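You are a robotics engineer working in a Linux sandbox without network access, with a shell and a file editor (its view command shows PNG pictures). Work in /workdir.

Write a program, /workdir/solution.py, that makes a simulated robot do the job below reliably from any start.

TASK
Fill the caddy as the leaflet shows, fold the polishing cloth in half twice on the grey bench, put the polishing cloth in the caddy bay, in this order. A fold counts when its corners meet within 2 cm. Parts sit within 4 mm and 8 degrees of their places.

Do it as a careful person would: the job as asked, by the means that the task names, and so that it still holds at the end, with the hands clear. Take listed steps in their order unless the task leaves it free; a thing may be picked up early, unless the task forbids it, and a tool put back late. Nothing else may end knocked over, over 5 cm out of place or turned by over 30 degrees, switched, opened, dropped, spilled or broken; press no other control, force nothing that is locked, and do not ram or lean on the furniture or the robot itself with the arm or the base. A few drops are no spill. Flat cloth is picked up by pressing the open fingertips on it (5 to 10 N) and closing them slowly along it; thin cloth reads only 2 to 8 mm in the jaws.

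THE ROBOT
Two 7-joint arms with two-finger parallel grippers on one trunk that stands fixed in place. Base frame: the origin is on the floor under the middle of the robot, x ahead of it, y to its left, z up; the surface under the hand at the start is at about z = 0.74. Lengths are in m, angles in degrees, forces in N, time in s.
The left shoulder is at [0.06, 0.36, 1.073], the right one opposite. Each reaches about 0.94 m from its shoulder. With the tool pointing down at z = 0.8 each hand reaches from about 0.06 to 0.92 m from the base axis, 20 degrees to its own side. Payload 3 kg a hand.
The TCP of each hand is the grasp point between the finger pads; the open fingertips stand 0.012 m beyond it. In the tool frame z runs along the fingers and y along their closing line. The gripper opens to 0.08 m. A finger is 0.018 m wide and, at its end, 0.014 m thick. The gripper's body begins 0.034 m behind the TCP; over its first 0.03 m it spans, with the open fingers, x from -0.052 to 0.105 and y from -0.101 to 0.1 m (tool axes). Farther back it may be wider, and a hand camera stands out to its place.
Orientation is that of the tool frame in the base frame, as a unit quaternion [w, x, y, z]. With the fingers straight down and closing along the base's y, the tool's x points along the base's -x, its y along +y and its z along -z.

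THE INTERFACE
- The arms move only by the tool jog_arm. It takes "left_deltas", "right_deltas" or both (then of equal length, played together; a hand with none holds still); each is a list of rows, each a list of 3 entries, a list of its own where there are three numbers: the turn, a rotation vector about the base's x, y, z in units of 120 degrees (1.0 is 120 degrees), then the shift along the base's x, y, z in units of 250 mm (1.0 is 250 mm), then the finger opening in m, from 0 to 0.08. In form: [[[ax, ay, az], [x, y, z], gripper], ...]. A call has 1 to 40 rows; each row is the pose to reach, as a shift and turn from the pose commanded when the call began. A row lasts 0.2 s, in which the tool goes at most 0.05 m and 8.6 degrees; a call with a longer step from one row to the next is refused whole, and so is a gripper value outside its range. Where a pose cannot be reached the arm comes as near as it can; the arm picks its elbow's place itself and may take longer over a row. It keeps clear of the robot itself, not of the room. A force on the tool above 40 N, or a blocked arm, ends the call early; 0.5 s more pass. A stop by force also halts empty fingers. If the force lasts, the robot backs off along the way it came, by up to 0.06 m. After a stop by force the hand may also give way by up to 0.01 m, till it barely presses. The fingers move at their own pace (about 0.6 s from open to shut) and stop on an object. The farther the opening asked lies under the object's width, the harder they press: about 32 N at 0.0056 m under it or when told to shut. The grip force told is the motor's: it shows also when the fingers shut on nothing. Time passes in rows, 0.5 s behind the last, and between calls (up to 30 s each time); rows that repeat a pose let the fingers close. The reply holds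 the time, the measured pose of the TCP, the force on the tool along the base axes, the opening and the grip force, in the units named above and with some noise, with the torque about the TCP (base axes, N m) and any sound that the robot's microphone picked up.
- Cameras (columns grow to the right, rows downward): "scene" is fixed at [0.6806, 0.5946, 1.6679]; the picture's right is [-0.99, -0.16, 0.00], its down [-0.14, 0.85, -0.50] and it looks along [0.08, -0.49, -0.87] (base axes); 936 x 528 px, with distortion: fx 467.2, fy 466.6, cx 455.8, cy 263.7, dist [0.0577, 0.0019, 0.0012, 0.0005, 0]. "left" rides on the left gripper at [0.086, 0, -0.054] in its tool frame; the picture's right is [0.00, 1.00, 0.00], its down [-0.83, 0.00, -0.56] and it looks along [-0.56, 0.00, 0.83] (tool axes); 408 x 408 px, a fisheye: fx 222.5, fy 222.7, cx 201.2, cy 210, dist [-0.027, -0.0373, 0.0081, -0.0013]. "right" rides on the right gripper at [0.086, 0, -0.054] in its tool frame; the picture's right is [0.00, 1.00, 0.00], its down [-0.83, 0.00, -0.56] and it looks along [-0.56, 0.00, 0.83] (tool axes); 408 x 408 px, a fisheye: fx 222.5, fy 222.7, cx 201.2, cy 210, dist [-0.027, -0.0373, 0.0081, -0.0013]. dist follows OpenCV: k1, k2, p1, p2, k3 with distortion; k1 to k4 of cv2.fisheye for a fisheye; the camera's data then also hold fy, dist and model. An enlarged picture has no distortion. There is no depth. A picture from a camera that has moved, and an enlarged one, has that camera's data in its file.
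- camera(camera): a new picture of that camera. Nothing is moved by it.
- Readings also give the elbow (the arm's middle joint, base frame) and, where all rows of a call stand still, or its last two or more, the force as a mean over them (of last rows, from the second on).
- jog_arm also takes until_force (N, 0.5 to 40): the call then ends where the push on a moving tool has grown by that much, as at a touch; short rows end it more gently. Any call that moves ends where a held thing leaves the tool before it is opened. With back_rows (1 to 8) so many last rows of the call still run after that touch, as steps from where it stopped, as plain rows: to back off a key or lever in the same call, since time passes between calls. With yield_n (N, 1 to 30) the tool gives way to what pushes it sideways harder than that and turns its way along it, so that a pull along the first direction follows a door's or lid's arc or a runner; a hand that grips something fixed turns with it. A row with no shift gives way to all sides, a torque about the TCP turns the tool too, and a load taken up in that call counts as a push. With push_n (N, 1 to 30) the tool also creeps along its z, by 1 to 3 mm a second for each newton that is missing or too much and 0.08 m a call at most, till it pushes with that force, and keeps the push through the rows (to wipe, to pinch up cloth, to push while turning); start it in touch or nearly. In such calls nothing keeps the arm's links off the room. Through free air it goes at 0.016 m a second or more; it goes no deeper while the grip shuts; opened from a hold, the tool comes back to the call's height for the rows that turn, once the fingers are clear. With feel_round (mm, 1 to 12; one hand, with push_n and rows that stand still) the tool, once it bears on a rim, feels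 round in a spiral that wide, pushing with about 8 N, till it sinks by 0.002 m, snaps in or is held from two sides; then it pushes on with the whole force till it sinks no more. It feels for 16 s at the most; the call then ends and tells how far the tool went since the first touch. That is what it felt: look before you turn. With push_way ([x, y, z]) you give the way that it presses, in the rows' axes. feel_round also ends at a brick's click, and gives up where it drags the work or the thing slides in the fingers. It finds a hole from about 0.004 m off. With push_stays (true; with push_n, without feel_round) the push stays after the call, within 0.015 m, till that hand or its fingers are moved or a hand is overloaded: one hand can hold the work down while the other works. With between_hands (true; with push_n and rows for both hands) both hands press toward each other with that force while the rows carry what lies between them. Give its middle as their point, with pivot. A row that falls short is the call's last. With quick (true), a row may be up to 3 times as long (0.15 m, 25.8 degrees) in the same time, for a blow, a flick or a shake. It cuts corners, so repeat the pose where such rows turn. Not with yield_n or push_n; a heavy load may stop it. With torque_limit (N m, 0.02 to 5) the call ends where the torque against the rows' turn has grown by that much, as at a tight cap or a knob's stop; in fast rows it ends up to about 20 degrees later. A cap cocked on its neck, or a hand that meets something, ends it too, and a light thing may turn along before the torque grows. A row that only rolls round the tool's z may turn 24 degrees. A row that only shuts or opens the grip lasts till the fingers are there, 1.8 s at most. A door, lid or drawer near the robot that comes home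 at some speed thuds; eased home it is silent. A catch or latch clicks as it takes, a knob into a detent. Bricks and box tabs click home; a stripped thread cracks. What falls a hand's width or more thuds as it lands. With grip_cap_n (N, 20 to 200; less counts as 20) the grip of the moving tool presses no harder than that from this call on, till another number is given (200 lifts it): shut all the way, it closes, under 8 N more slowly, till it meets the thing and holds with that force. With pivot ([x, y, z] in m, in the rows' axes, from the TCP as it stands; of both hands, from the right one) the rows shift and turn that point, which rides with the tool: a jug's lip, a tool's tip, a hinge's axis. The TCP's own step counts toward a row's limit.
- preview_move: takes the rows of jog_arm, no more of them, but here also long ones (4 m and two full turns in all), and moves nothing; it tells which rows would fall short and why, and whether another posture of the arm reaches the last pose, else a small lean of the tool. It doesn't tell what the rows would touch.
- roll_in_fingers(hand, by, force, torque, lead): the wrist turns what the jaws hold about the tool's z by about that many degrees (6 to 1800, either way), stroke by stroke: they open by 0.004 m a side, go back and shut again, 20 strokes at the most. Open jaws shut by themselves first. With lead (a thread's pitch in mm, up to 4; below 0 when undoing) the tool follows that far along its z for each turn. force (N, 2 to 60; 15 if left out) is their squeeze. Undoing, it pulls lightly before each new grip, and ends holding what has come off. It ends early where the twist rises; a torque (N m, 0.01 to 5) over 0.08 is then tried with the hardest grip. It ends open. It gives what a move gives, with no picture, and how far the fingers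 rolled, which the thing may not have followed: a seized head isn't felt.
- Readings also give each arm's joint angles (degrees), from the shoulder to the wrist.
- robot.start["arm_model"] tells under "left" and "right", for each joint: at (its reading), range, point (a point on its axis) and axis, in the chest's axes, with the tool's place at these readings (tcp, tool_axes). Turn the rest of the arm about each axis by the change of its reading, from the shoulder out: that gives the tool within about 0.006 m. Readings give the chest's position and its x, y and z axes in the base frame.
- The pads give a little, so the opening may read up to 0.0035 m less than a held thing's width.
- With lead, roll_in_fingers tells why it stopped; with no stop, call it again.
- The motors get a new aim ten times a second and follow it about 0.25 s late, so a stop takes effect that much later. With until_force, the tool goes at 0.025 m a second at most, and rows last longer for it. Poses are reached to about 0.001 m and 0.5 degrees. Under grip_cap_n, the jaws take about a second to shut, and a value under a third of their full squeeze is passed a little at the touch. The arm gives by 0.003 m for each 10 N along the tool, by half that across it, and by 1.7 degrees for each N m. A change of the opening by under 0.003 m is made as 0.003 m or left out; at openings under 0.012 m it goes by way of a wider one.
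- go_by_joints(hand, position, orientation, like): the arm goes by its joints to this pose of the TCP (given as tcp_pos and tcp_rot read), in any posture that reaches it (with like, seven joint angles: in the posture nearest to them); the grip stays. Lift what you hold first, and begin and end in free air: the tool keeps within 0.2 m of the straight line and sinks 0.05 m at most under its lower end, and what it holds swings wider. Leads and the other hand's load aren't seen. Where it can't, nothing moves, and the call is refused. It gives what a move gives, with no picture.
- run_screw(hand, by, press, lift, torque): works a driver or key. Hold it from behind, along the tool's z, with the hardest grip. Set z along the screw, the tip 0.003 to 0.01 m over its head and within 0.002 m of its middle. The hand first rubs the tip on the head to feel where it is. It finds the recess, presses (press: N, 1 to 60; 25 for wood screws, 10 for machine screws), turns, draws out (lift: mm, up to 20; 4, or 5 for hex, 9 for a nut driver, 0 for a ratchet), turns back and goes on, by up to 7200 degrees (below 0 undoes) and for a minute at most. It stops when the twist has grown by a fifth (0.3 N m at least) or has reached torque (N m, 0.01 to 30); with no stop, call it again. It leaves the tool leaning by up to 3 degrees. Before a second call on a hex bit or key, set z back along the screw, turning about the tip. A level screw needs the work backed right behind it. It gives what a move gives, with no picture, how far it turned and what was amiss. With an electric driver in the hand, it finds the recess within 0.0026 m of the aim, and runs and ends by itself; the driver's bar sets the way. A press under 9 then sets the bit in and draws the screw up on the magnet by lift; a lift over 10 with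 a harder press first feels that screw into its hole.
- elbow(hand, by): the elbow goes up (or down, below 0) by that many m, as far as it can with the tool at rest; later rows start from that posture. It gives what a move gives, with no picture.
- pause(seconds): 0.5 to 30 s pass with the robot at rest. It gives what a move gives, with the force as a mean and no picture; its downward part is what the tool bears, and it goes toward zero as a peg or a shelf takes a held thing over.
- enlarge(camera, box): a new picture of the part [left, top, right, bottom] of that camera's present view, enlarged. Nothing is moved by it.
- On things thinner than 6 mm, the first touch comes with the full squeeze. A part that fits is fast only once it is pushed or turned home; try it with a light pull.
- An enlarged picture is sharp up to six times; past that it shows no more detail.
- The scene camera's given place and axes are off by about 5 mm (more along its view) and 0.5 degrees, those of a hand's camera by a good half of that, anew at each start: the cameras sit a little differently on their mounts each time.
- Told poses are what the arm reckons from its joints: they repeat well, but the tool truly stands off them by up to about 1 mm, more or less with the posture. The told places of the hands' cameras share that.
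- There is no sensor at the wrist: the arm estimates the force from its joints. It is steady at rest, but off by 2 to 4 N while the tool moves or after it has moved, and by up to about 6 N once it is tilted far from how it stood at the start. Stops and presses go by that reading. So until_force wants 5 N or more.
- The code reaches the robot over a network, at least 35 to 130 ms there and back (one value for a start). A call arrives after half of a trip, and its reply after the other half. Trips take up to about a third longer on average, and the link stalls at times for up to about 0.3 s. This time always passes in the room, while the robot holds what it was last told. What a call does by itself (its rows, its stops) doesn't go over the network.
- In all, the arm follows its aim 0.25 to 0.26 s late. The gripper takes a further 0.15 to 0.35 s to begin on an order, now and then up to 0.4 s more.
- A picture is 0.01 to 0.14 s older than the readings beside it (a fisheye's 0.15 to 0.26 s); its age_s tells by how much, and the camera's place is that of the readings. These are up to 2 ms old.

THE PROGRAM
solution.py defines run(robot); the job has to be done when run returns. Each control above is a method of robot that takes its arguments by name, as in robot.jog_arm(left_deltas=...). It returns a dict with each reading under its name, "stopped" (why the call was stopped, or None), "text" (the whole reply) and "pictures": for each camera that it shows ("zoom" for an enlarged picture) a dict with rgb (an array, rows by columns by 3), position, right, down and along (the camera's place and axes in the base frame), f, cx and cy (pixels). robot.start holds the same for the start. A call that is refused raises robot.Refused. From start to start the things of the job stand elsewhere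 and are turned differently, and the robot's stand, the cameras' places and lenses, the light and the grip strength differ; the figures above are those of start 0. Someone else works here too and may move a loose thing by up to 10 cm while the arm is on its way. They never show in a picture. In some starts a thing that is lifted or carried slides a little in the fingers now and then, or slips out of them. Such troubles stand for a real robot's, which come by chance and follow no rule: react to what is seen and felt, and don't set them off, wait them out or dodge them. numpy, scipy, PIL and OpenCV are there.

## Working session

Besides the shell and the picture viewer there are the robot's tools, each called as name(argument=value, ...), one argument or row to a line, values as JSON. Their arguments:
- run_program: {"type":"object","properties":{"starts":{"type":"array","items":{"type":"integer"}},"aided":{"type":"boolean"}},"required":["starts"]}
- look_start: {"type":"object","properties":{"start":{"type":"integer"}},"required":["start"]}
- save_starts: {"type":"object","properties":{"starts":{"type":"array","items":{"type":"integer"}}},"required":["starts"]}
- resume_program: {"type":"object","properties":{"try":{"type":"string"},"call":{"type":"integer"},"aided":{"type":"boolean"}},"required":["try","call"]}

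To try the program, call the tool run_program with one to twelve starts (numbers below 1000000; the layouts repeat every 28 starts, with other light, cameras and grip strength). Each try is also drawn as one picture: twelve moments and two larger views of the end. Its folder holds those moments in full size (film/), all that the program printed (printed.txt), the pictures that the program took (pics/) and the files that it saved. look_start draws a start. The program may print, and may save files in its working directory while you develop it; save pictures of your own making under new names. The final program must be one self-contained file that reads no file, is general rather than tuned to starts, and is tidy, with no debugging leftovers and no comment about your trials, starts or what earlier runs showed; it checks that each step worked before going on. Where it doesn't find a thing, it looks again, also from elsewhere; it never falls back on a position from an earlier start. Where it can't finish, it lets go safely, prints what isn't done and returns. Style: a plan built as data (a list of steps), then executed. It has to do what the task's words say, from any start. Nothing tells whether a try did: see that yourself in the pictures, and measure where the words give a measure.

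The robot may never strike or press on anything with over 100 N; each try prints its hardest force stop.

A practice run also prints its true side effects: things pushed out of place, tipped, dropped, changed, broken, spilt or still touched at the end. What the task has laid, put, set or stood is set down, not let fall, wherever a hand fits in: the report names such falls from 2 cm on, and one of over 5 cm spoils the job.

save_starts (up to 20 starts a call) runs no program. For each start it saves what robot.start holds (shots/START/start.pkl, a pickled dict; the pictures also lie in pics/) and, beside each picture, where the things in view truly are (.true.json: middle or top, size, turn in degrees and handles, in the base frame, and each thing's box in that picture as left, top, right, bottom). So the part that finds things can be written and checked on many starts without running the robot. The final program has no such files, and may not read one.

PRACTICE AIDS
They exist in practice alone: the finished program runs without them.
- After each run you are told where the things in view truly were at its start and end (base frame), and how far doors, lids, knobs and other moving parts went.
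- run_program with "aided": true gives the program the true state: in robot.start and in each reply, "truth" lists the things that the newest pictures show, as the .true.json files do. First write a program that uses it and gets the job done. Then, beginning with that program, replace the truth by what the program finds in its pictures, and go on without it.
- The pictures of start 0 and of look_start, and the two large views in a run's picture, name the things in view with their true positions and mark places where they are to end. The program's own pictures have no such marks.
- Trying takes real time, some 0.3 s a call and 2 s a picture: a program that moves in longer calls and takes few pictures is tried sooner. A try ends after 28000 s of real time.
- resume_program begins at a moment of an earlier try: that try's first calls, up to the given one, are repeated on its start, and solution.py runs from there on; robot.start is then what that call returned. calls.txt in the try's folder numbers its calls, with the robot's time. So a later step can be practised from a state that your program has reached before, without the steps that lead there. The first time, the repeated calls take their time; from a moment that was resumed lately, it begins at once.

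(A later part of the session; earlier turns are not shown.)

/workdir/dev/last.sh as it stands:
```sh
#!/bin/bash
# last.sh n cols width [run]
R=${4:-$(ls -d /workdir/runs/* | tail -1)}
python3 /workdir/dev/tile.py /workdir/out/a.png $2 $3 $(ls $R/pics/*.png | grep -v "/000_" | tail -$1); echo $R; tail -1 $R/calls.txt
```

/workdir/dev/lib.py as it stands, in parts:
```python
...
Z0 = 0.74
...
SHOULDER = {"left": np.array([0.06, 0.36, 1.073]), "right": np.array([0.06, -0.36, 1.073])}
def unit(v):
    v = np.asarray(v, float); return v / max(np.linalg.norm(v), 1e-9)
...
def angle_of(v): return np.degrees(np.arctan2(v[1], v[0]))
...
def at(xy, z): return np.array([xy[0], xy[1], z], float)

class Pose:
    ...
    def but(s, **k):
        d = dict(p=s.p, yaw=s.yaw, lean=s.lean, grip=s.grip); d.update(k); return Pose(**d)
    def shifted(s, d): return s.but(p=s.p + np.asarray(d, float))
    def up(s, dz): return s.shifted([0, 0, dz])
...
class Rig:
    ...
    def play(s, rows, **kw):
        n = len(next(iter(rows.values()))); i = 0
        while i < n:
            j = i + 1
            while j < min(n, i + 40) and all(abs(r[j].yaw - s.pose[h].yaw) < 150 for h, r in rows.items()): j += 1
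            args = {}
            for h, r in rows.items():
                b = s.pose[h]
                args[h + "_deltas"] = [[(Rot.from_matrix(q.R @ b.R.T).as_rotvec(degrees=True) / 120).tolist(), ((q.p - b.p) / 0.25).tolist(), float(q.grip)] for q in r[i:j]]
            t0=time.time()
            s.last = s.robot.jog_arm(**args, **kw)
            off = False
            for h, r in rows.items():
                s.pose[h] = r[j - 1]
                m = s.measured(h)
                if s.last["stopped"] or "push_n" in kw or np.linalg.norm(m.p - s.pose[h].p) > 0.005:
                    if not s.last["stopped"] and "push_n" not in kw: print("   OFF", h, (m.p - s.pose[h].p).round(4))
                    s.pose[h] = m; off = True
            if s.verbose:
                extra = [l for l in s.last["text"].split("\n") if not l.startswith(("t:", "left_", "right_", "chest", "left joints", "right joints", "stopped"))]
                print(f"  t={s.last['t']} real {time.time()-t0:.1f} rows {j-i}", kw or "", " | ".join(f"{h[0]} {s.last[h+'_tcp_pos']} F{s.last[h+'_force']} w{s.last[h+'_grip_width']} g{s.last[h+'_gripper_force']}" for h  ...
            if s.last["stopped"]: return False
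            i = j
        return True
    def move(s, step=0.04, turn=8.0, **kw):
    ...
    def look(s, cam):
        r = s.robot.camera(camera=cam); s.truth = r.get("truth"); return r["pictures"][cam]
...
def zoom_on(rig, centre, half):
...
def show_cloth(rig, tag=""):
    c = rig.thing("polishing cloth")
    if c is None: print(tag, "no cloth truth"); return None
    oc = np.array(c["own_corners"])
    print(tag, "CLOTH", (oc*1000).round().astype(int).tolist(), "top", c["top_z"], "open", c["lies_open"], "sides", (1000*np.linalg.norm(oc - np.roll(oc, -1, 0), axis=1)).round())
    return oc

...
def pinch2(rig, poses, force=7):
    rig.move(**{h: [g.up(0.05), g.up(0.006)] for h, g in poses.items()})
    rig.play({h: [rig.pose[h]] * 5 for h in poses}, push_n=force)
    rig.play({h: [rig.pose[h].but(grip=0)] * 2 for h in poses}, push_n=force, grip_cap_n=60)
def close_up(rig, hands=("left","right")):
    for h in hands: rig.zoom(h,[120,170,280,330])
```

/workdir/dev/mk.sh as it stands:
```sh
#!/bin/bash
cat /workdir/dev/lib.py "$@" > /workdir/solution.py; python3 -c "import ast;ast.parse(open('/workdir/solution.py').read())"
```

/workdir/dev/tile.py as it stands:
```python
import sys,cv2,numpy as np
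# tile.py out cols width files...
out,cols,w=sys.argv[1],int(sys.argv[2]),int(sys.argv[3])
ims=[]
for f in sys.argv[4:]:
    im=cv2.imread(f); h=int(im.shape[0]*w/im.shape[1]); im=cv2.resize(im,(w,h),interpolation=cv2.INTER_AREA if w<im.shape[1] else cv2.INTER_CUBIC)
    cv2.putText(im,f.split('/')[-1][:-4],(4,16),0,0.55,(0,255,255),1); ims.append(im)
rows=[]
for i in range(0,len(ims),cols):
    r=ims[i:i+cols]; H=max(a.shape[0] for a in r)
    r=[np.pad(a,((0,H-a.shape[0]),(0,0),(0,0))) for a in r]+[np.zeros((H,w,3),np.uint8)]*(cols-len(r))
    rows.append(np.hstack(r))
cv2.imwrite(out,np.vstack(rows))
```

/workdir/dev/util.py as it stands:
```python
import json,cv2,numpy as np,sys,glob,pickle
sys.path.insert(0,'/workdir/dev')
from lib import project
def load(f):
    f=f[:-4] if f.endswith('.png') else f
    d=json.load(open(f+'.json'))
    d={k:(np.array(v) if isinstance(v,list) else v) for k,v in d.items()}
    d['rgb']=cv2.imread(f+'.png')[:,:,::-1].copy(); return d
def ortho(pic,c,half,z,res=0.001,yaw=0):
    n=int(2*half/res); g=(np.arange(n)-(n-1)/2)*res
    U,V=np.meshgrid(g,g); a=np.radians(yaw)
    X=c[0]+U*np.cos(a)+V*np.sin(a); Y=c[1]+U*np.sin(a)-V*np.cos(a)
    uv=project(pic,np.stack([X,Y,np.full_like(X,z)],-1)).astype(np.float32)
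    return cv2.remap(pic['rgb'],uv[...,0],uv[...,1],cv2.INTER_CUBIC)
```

View /workdir/out/a.png

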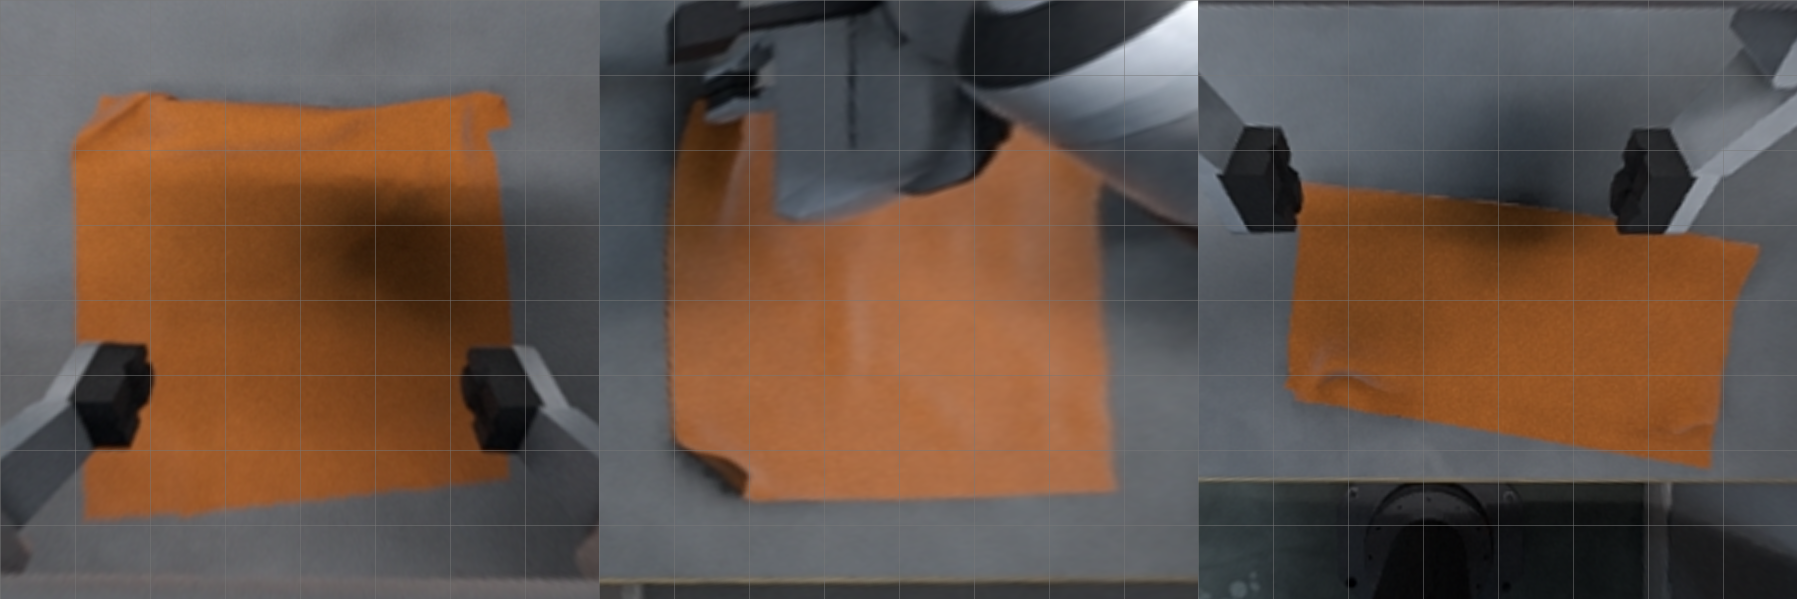

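```bash
cd /workdir; python3 - <<'E'
s=open('/workdir/dev/lib.py').read()
s=s.replace("            off = False\n","            off = False\n            if s.last.get('truth'): s.truth = s.last['truth']\n")
s=s.replace('axis=1)).round())','axis=1)).round(), "diag", (1000*np.linalg.norm(oc[:2]-oc[2:],axis=1)).round())')
open('/workdir/dev/lib.py','w').write(s)
E
cat > dev/e9.py <<'E'

def run(robot):
    rig = Rig(robot); rig.truth = robot.start["truth"]
    oc = show_cloth(rig); a,b=oc[3,:2],oc[1,:2]; d=unit(a-b)
    L=Pose(at(a-d*0.06,Z0+0.016),angle_of(d)-90,grip=0.0); R=Pose(at(b+d*0.06,Z0+0.016),angle_of(d)-90+90,grip=0.0)
    rig.move(left=[L.up(0.06),L],right=[R.up(0.06),R])
    rig.play({h:[rig.pose[h]]*4 for h in SHOULDER},push_n=5); show_cloth(rig)
    for k in range(3):
        rig.move(left=rig.pose["left"].shifted(at(d*0.02,0)),right=rig.pose["right"].shifted(at(-d*0.02,0)),step=0.005,push_n=5); show_cloth(rig)
    rig.move(right=[rig.pose["right"].up(0.05),Pose([0.45,-0.4,0.95])],left=[rig.pose["left"].up(0.05),Pose([0.55,-0.05,0.93],-180,(30,0))]); rig.look("left"); zoom_on(rig,[0.55,-0.04,0.74],[0.16,0.17,0.01]); show_cloth(rig)
E
dev/mk.sh dev/e9.py
cat > dev/orth.py <<'E'
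import sys; sys.path.insert(0,'/workdir/dev')
from util import *
R=sorted(glob.glob('/workdir/runs/*'))[-1]
c=(float(sys.argv[1]),float(sys.argv[2])); half=float(sys.argv[3]); o=[]
fs=sorted(glob.glob(R+'/pics/*.png'))
for k in sys.argv[4:]:
    f=fs[int(k)] if k.startswith('-') else [x for x in fs if x.split('/')[-1].startswith(k)][0]
    im=ortho(load(f),c,half,0.742,half/300,-90)[:,:,::-1].copy()
    for g in np.arange(-10,11)*0.05:
        k=int(300+g/half*300)
        if 0<=k<600: im[k,:]=im[k,:]//2+60; im[:,k]=im[:,k]//2+60
    cv2.putText(im,f.split('/')[-1],(4,16),0,0.55,(0,255,255),1); o.append(im[:600,:600])
while len(o)%3 and len(o)>3: o.append(o[0]*0)
cv2.imwrite('/workdir/out/a.png',np.vstack([np.hstack(o[i:i+3]) for i in range(0,len(o),3)])); print(R)
E
```

```text
(no output)
```

resume_program(
  try="runs/009_start17",
  call=95,
  aided=true,
)

```text
start 17: the program ran to its end; ended at 201 s after 9 calls; force stops 0; side effects: none; picture: runs/014_start17/film.png
truly, at the start (base frame, m): care caddy middle [0.539, 0.36, 0.752], turned -89.0 degrees; pocket spray middle [0.538, -0.225, 0.789], turned -90.0 degrees; swab tube middle [0.63, -0.202, 0.776], turned -96.0 degrees; dusting brush middle [0.442, -0.206, 0.781], turned -87.0 degrees; polishing cloth middle [0.541, 0.036, 0.755], its own corners [[0.573, 0.102, 0.746], [0.51, 0.059, 0.741], [0.499, -0.083, 0.741], [0.645, 0.063, 0.741]], 25% lying open; grey bench top [0.738, 0.125, 0.74], turned -90.0 degrees; caddy bay top [0.511, 0.359, 0.744], turned -89.0 degrees
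truly, at the end (base frame, m): care caddy middle [0.537, 0.359, 0.752], turned -89.0 degrees; pocket spray middle [0.633, 0.427, 0.793], turned 57.0 degrees; swab tube middle [0.635, 0.356, 0.78], turned 35.0 degrees; dusting brush middle [0.636, 0.293, 0.785], turned 50.0 degrees; polishing cloth middle [0.548, -0.041, 0.742], its own corners [[0.405, 0.083, 0.741], [0.41, -0.201, 0.744], [0.635, -0.165, 0.741], [0.688, 0.115, 0.745]], 85% lying open; grey bench top [0.738, 0.125, 0.74], turned -90.0 degrees; caddy bay top [0.509, 0.359, 0.744], turned -89.0 degrees; care caddy leaflet middle [0.939, 0.046, 0.873], turned -87.0 degrees
 CLOTH [[391, 102, 741], [420, -183, 741], [656, -185, 742], [677, 91, 741]] top 0.758 open 0.9 sides [286. 236. 277. 286.] diag [391. 376.]
  t=189.9 real 3.7 rows 12  l [0.6356, 0.0461, 0.7559] F[0.6, -1.0, 0.3] w0.0 g15.9 | r [0.46, -0.1392, 0.7561] F[-0.6, 1.0, -0.5] w0.0 g15.5  
  t=191.3 real 2.5 rows 4 {'push_n': 5} l [0.6359, 0.0459, 0.7533] F[1.4, 0.2, 4.6] w0.0 g16.0 | r [0.46, -0.1393, 0.7535] F[-0.8, -0.3, 4.5] w0.0 g16.1  
 CLOTH [[391, 102, 741], [420, -183, 742], [656, -185, 742], [677, 91, 741]] top 0.757 open 0.9 sides [286. 236. 277. 286.] diag [391. 376.]
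  t=192.7 real 2.8 rows 4 {'push_n': 5} l [0.6487, 0.0592, 0.7532] F[-0.3, -2.2, 6.2] w0.0 g16.1 | r [0.4475, -0.1531, 0.7537] F[2.2, 3.1, 7.1] w0.0 g16.5  
 CLOTH [[403, 95, 741], [410, -196, 741], [645, -175, 741], [682, 102, 741]] top 0.759 open 0.88 sides [291. 236. 279. 279.] diag [363. 403.]
  t=194.1 real 3.1 rows 4 {'push_n': 5} l [0.662, 0.0731, 0.7533] F[-1.9, -4.8, 4.9] w0.0 g15.8 | r [0.4342, -0.1669, 0.7536] F[3.5, 3.2, 5.6] w0.0 g15.8  
 CLOTH [[414, 85, 741], [403, -203, 741], [630, -164, 741], [682, 106, 741]] top 0.763 open 0.82 sides [288. 230. 275. 269.] diag [330. 416.]
  t=195.5 real 2.8 rows 4 {'push_n': 5} l [0.6756, 0.0876, 0.7535] F[-2.1, -5.0, 6.4] w0.0 g16.0 | r [0.4201, -0.1816, 0.7537] F[3.6, 4.1, 5.3] w0.0 g16.1  
 CLOTH [[413, 78, 741], [400, -212, 759], [623, -160, 741], [693, 116, 757]] top 0.761 open 0.82 sides [291. 230. 285. 283.] diag [317. 440.]
  t=200.6 real 4.1 rows 23  l [0.5505, -0.0479, 0.9272] F[2.2, -0.8, -1.7] w0.0795 g0.0 | r [0.449, -0.4016, 0.9474] F[-0.3, 0.9, -1.5] w0.08 g0.0  
 CLOTH [[405, 83, 741], [410, -201, 744], [635, -165, 741], [688, 115, 745]] top 0.76 open 0.85 sides [284. 228. 285. 285.] diag [338. 421.]
```

```bash
cd /workdir; python3 dev/orth.py 0.54 -0.04 0.2 -3 -1
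```

```text
/workdir/runs/014_start17
```

View /workdir/out/a.png

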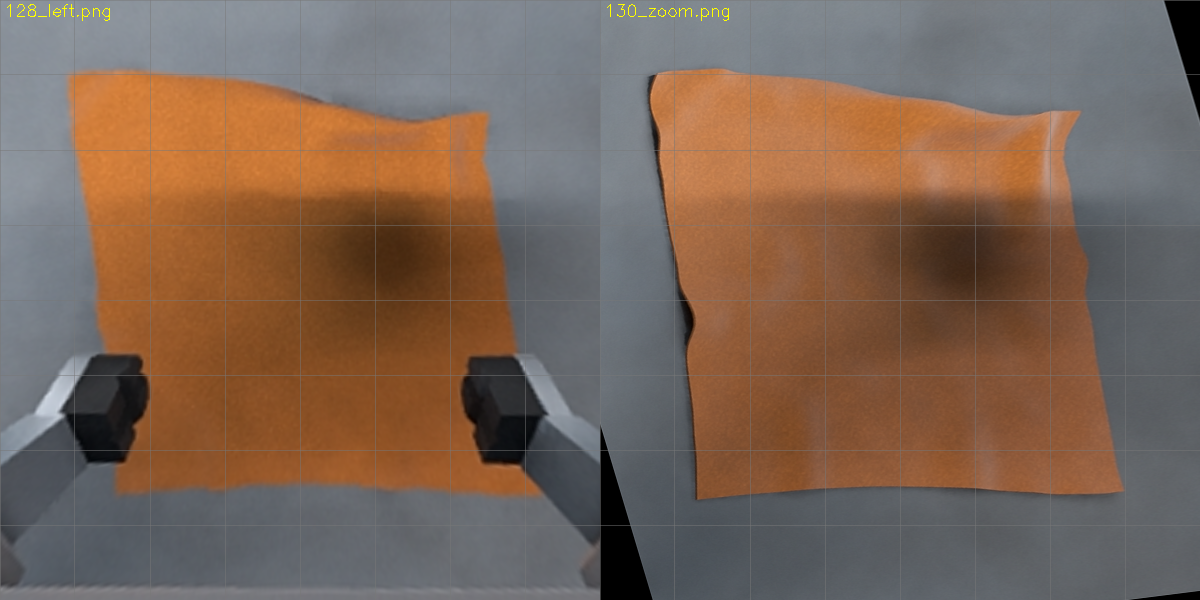

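```bash
cd /workdir; tail -1 runs/014_start17/calls.txt; cat > dev/e10.py <<'E'

def run(robot):
    rig = Rig(robot); rig.truth = robot.start["truth"]
    oc = show_cloth(rig); a,b=oc[0,:2],oc[1,:2]
    e=unit(a-b); f=np.array([e[1],-e[0]]); fa=angle_of(f)
    L=Pose(at(a-e*0.03+f*0.007,Z0+0.012),fa-90,grip=0.03)
    R=Pose(at(b+e*0.03+f*0.005,Z0+0.012),fa+90,grip=0.026)
    pinch2(rig,dict(left=L,right=R)); close_up(rig); show_cloth(rig)
    w=np.linalg.norm(L.p-R.p); print(w); y=-0.05; front=0.338
    def both(x,z): return Pose([x,y+w/2,z],-90,grip=0),Pose([x,y-w/2,z],90,grip=0)
    def go(pts,**k):
        P=[both(*p) for p in pts]; rig.move(left=[p[0] for p in P],right=[p[1] for p in P],**k)
    rig.move(left=L.but(grip=0).up(0.03),right=R.but(grip=0).up(0.03)); close_up(rig); show_cloth(rig)
    go([(0.46,0.95),(0.40,1.06),(front,1.06)],step=0.03); show_cloth(rig)
    rig.last=robot.pause(seconds=3); rig.look("scene"); show_cloth(rig)
    go([(front,1.09),(front,1.04),(front,1.09),(front,1.04),(front,1.09),(front,1.04),(front,1.06)],step=0.05); show_cloth(rig)
    go([(front+0.01,1.01),(front+0.17,0.86),(front+0.32,0.79)],step=0.025); rig.look("scene"); oc=show_cloth(rig)
E
dev/mk.sh dev/e10.py
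```

```text
104 200.9 s enlarge
```

resume_program(
  try="runs/014_start17",
  call=104,
  aided=true,
)

```text
start 17: the program ran to its end; ended at 223 s after 14 calls; force stops 0; side effects: cc cloth is still touched; picture: runs/015_start17/film.png
truly, at the start (base frame, m): care caddy middle [0.539, 0.36, 0.752], turned -89.0 degrees; pocket spray middle [0.538, -0.225, 0.789], turned -90.0 degrees; swab tube middle [0.63, -0.202, 0.776], turned -96.0 degrees; dusting brush middle [0.442, -0.206, 0.781], turned -87.0 degrees; polishing cloth middle [0.541, 0.036, 0.755], its own corners [[0.573, 0.102, 0.746], [0.51, 0.059, 0.741], [0.499, -0.083, 0.741], [0.645, 0.063, 0.741]], 25% lying open; grey bench top [0.738, 0.125, 0.74], turned -90.0 degrees; caddy bay top [0.511, 0.359, 0.744], turned -89.0 degrees
truly, at the end (base frame, m): care caddy middle [0.537, 0.359, 0.752], turned -89.0 degrees; pocket spray middle [0.633, 0.427, 0.793], turned 57.0 degrees; swab tube middle [0.635, 0.356, 0.78], turned 35.0 degrees; dusting brush middle [0.636, 0.293, 0.785], turned 50.0 degrees; polishing cloth middle [0.508, -0.153, 0.752], its own corners [[0.427, -0.232, 0.743], [0.661, -0.191, 0.786], [0.395, -0.231, 0.756], [0.539, -0.069, 0.745]], 36% lying open; grey bench top [0.738, 0.125, 0.74], turned -90.0 degrees; caddy bay top [0.509, 0.359, 0.744], turned -89.0 degrees; care caddy leaflet middle [0.939, 0.046, 0.873], turned -87.0 degrees
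 CLOTH [[405, 83, 741], [410, -201, 744], [635, -165, 741], [688, 115, 745]] top 0.76 open 0.85 sides [284. 228. 285. 285.] diag [338. 421.]
  t=205.1 real 3.4 rows 18  l [0.413, 0.0528, 0.758] F[0.9, -1.6, 0.2] w0.0302 g0.0 | r [0.4142, -0.1707, 0.758] F[0.9, 0.1, -0.2] w0.0262 g0.1  
  t=206.7 real 2.7 rows 5 {'push_n': 7} l [0.4135, 0.053, 0.7534] F[0.8, 0.4, 8.5] w0.0302 g0.0 | r [0.4148, -0.1702, 0.7536] F[-0.1, -1.0, 6.4] w0.0262 g0.1  
  t=208.2 real 3.3 rows 2 {'push_n': 7, 'grip_cap_n': 60} l [0.413, 0.0525, 0.7537] F[0.4, -1.4, 5.6] w0.0 g17.4 | r [0.4158, -0.1701, 0.7578] F[1.3, 1.7, 10.3] w0.0032 g23.0  
 CLOTH [[403, 81, 741], [415, -198, 758], [636, -166, 741], [685, 113, 745]] top 0.76 open 0.86 sides [280. 224. 283. 284.] diag [340. 412.]
0.2240529373140904
  t=209.2 real 1.7 rows 1  l [0.4126, 0.0549, 0.7795] F[0.7, -0.9, -1.2] w0.0 g17.1 | r [0.4131, -0.1718, 0.7779] F[0.7, 0.7, -1.4] w0.0018 g23.6  
 CLOTH [[400, 83, 741], [414, -199, 778], [633, -170, 741], [682, 109, 745]] top 0.778 open 0.86 sides [285. 224. 283. 283.] diag [344. 410.]
  t=212.7 real 8.8 rows 14  l [0.3379, 0.0628, 1.0572] F[2.9, -0.1, -0.9] w0.0 g17.0 | r [0.3366, -0.163, 1.0562] F[2.6, -0.9, -1.2] w0.0018 g23.3  
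 CLOTH [[261, -188, 813], [339, -190, 1057], [283, -235, 771], [475, -61, 744]] top 1.057 open 0.24 sides [256. 295. 261. 258.] diag [ 67. 365.]
 CLOTH [[288, -198, 810], [340, -190, 1057], [302, -243, 770], [473, -61, 744]] top 1.057 open 0.24 sides [253. 294. 251. 239.] diag [ 62. 364.]
  t=218.3 real 4.1 rows 7  l [0.3379, 0.0626, 1.0578] F[1.1, -0.4, 1.0] w0.0 g16.9 | r [0.3362, -0.1629, 1.056] F[0.2, -0.6, -1.6] w0.0018 g23.3  
 CLOTH [[300, -209, 810], [338, -190, 1057], [311, -246, 769], [445, -68, 745]] top 1.057 open 0.21 sides [251. 295. 224. 212.] diag [ 56. 352.]
  t=222.9 real 12.7 rows 19  l [0.6581, 0.0639, 0.7872] F[2.1, -0.9, 0.1] w0.0 g17.3 | r [0.6564, -0.1632, 0.7856] F[-0.3, -0.7, -1.5] w0.0018 g23.3  
 CLOTH [[427, -232, 743], [661, -191, 786], [395, -231, 756], [539, -69, 745]] top 0.786 open 0.36 sides [241. 271. 217. 198.] diag [ 35. 177.]
```

```bash
cd /workdir; dev/last.sh 6 3 520
```

```text
/workdir/runs/015_start17
118 222.9 s camera
```

View /workdir/out/a.png

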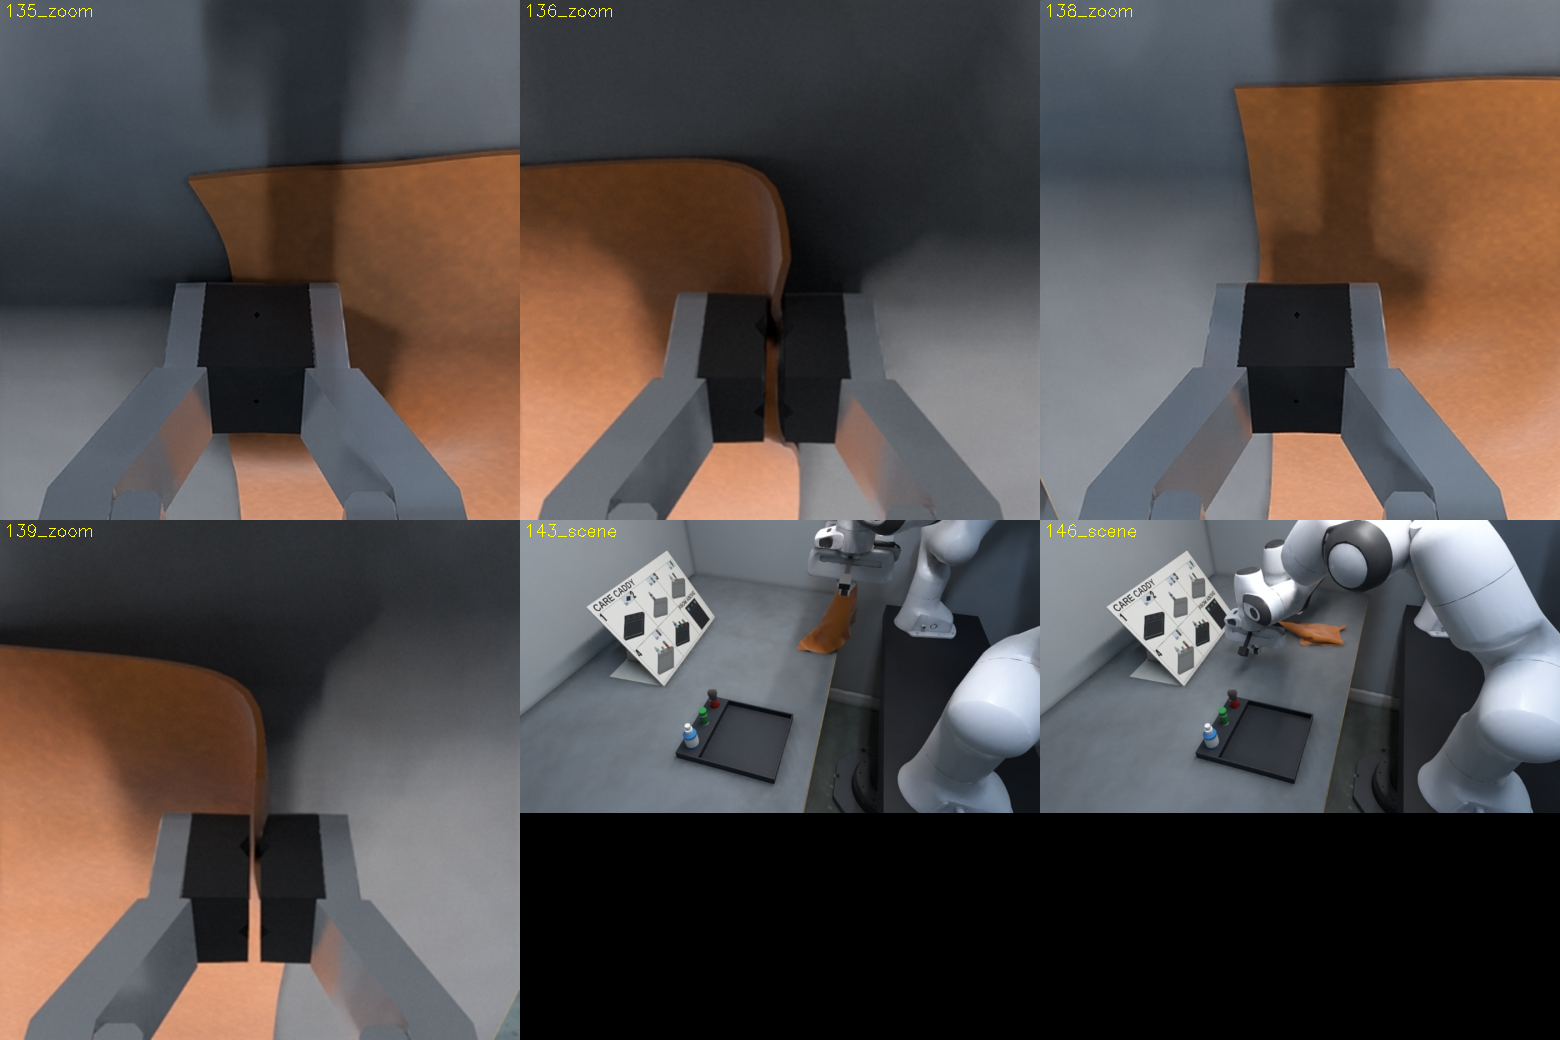

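```bash
cd /workdir; ls; ls dev; cat dev/lib.py
```

```text
dev
out
pics
runs
shots
solution.py
start0
e1.py
e10.py
e2.py
e3.py
e4.py
e5.py
e6.py
e7.py
e8.py
e9.py
last.sh
lib.py
mk.sh
orth.py
sheet.py
tab.py
tile.py
util.py
import time, pickle
import cv2
import numpy as np
from scipy.spatial.transform import Rotation as Rot

Z0 = 0.74
DOWN = np.diag([-1.0, 1.0, -1.0])
SHOULDER = {"left": np.array([0.06, 0.36, 1.073]), "right": np.array([0.06, -0.36, 1.073])}
def unit(v):
    v = np.asarray(v, float); return v / max(np.linalg.norm(v), 1e-9)
def heading(a): return np.array([np.cos(np.radians(a)), np.sin(np.radians(a))])
def angle_of(v): return np.degrees(np.arctan2(v[1], v[0]))
def wrap(a): return (a + 180) % 360 - 180
def at(xy, z): return np.array([xy[0], xy[1], z], float)

class Pose:
    def __init__(s, p, yaw=0.0, lean=(0, 0), grip=0.08):
        s.p = np.array(p, float); s.yaw = float(yaw); s.lean = np.array(lean, float); s.grip = float(grip)
    def but(s, **k):
        d = dict(p=s.p, yaw=s.yaw, lean=s.lean, grip=s.grip); d.update(k); return Pose(**d)
    def shifted(s, d): return s.but(p=s.p + np.asarray(d, float))
    def up(s, dz): return s.shifted([0, 0, dz])
    @property
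    def R(s):
        return (Rot.from_rotvec([s.lean[1], -s.lean[0], 0], degrees=True) * Rot.from_euler("z", s.yaw, degrees=True)).as_matrix() @ DOWN
    def toward(s, o, t):
        return Pose(s.p + (o.p - s.p) * t, s.yaw + (o.yaw - s.yaw) * t, s.lean + (o.lean - s.lean) * t, o.grip)
    def __repr__(s): return f"Pose({s.p.round(4).tolist()}, {s.yaw:.1f}, {s.lean.round(1).tolist()}, {s.grip:.3f})"

def pose_from(p, quat, yaw_near, grip):
    R = Rot.from_quat(np.roll(quat, -1)).as_matrix()
    z = R[:, 2]
    lean = unit(z[:2]) * np.degrees(np.arccos(np.clip(-z[2], -1, 1)))
    M = Rot.from_rotvec([lean[1], -lean[0], 0], degrees=True).as_matrix().T @ R @ DOWN.T
    yaw = np.degrees(np.arctan2(M[1, 0], M[0, 0]))
    return Pose(p, yaw_near + wrap(yaw - yaw_near), lean, grip)

def stretch(hand, pose):
    z = pose.R[:, 2]; w = pose.p - 0.207 * z; d = SHOULDER[hand] - w
    return np.linalg.norm(d - 0.088 * unit(d - z * (d @ z)))

class Rig:
    def __init__(s, robot):
        s.robot = robot; s.last = robot.start; s.pose = {}; s.verbose = True
        for h in SHOULDER:
            az = angle_of(np.array(s.last[h + "_tcp_pos"]) - SHOULDER[h]); q7 = s.last[h + "_joint angles"][6]
            s.pose[h] = pose_from(s.last[h + "_tcp_pos"], s.last[h + "_tcp_rot"], az + (q7 if h == "left" else -q7), 0.08 if s.last[h + "_grip_width"] > 0.075 else 0.0 if s.last[h+"_gripper_force"]>3 else s.last[h+"_grip_width"])
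    def measured(s, h):
        return pose_from(s.last[h + "_tcp_pos"], s.last[h + "_tcp_rot"], s.pose[h].yaw, s.pose[h].grip)
    def play(s, rows, **kw):
        n = len(next(iter(rows.values()))); i = 0
        while i < n:
            j = i + 1
            while j < min(n, i + 40) and all(abs(r[j].yaw - s.pose[h].yaw) < 150 for h, r in rows.items()): j += 1
            args = {}
            for h, r in rows.items():
                b = s.pose[h]
                args[h + "_deltas"] = [[(Rot.from_matrix(q.R @ b.R.T).as_rotvec(degrees=True) / 120).tolist(), ((q.p - b.p) / 0.25).tolist(), float(q.grip)] for q in r[i:j]]
            t0=time.time()
            s.last = s.robot.jog_arm(**args, **kw)
            off = False
            if s.last.get('truth'): s.truth = s.last['truth']
            for h, r in rows.items():
                s.pose[h] = r[j - 1]
                m = s.measured(h)
                if s.last["stopped"] or "push_n" in kw or np.linalg.norm(m.p - s.pose[h].p) > 0.005:
                    if not s.last["stopped"] and "push_n" not in kw: print("   OFF", h, (m.p - s.pose[h].p).round(4))
                    s.pose[h] = m; off = True
            if s.verbose:
                extra = [l for l in s.last["text"].split("\n") if not l.startswith(("t:", "left_", "right_", "chest", "left joints", "right joints", "stopped"))]
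                print(f"  t={s.last['t']} real {time.time()-t0:.1f} rows {j-i}", kw or "", " | ".join(f"{h[0]} {s.last[h+'_tcp_pos']} F{s.last[h+'_force']} w{s.last[h+'_grip_width']} g{s.last[h+'_gripper_force']}" for h in rows), (s.last["stopped"] or "")[:90], extra or "")
            if s.last["stopped"]: return False
            i = j
        return True
    def move(s, step=0.04, turn=8.0, **kw):
        paths = {h: kw.pop(h) for h in SHOULDER if h in kw}
        paths = {h: p if isinstance(p, list) else [p] for h, p in paths.items()}
        rows = {h: [] for h in paths}; cur = {h: s.pose[h] for h in paths}
        for k in range(max(map(len, paths.values()))):
            goal = {h: p[min(k, len(p) - 1)] for h, p in paths.items()}
            n = max(1, *[int(np.ceil(max(np.linalg.norm(goal[h].p - cur[h].p) / step, (abs(goal[h].yaw - cur[h].yaw) + np.linalg.norm(goal[h].lean - cur[h].lean)) / turn) - 1e-6)) for h in paths])
            for h in paths: rows[h] += [cur[h].toward(goal[h], (i + 1) / n) for i in range(n)]
            cur = goal
        return s.play(rows, **kw)
    def look(s, cam):
        r = s.robot.camera(camera=cam); s.truth = r.get("truth"); return r["pictures"][cam]
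    def zoom(s, cam, box):
        r = s.robot.enlarge(camera=cam, box=[int(b) for b in box]); s.truth = r.get("truth"); return r["pictures"]["zoom"]
    def thing(s, name):
        return next((t for t in (s.truth or []) if t["name"] == name), None)

def project(pic, P):
    d = np.asarray(P, float) - pic["position"]
    x, y, z = d @ pic["right"], d @ pic["down"], d @ pic["along"]
    if pic.get("model") == "fisheye":
        r = np.maximum(np.hypot(x, y), 1e-9); th = np.arctan2(r, z); k = pic["dist"]
        th = np.minimum(th, 1.3); t2 = th * th
        g = th * (1 + t2 * (k[0] + t2 * (k[1] + t2 * (k[2] + t2 * k[3])))) / r
        u, v = x * g, y * g
    else:
        z = np.maximum(z, 1e-3); u, v = x / z, y / z
        if "dist" in pic:
            k1, k2, p1, p2, k3 = pic["dist"]; r2 = u * u + v * v; g = 1 + r2 * (k1 + r2 * (k2 + r2 * k3))
            u, v = u * g + 2 * p1 * u * v + p2 * (r2 + 2 * u * u), v * g + p1 * (r2 + 2 * v * v) + 2 * p2 * u * v
    return np.stack([pic["f"] * u + pic["cx"], pic.get("fy", pic["f"]) * v + pic["cy"]], -1)

def zoom_on(rig, centre, half):
    pic = rig.robot.start["pictures"]["scene"] if "scene" in rig.robot.start.get("pictures", {}) else None
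    if pic is None:
        if not hasattr(rig, "scene"): rig.scene = rig.look("scene")
        pic = rig.scene
    c = np.array(centre); h = np.array(half) * np.ones(3)
    uv = project(pic, [c + h * [a, b, d] for a in (-1, 1) for b in (-1, 1) for d in (-1, 1)])
    lo, hi = np.maximum(uv.min(0), 0), np.minimum(uv.max(0), [936, 528])
    return rig.zoom("scene", [*lo, *hi])

def show_cloth(rig, tag=""):
    c = rig.thing("polishing cloth")
    if c is None: print(tag, "no cloth truth"); return None
    oc = np.array(c["own_corners"])
    print(tag, "CLOTH", (oc*1000).round().astype(int).tolist(), "top", c["top_z"], "open", c["lies_open"], "sides", (1000*np.linalg.norm(oc - np.roll(oc, -1, 0), axis=1)).round(), "diag", (1000*np.linalg.norm(oc[:2]-oc[2:],axis=1)).round())
    return oc

def pinch(rig, hand, xy, yaw, lean=(0, 0), opening=0.035, force=7, approach=True):
    g = Pose(at(xy, Z0 + 0.012), yaw, lean, opening)
    if approach: rig.move(**{hand: [g.up(0.07), g.up(0.012)]})
    rig.play({hand: [rig.pose[hand]] * 6}, push_n=force)
    p = rig.pose[hand]
    n = int(np.ceil(opening / 0.005))
    rig.play({hand: [p.but(grip=opening * (1 - (i + 1) / n)) for i in range(n)] + [p.but(grip=0)] * 4}, push_n=force)

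def pinch2(rig, poses, force=7):
    rig.move(**{h: [g.up(0.05), g.up(0.006)] for h, g in poses.items()})
    rig.play({h: [rig.pose[h]] * 5 for h in poses}, push_n=force)
    rig.play({h: [rig.pose[h].but(grip=0)] * 2 for h in poses}, push_n=force, grip_cap_n=60)
def close_up(rig, hands=("left","right")):
    for h in hands: rig.zoom(h,[120,170,280,330])
```

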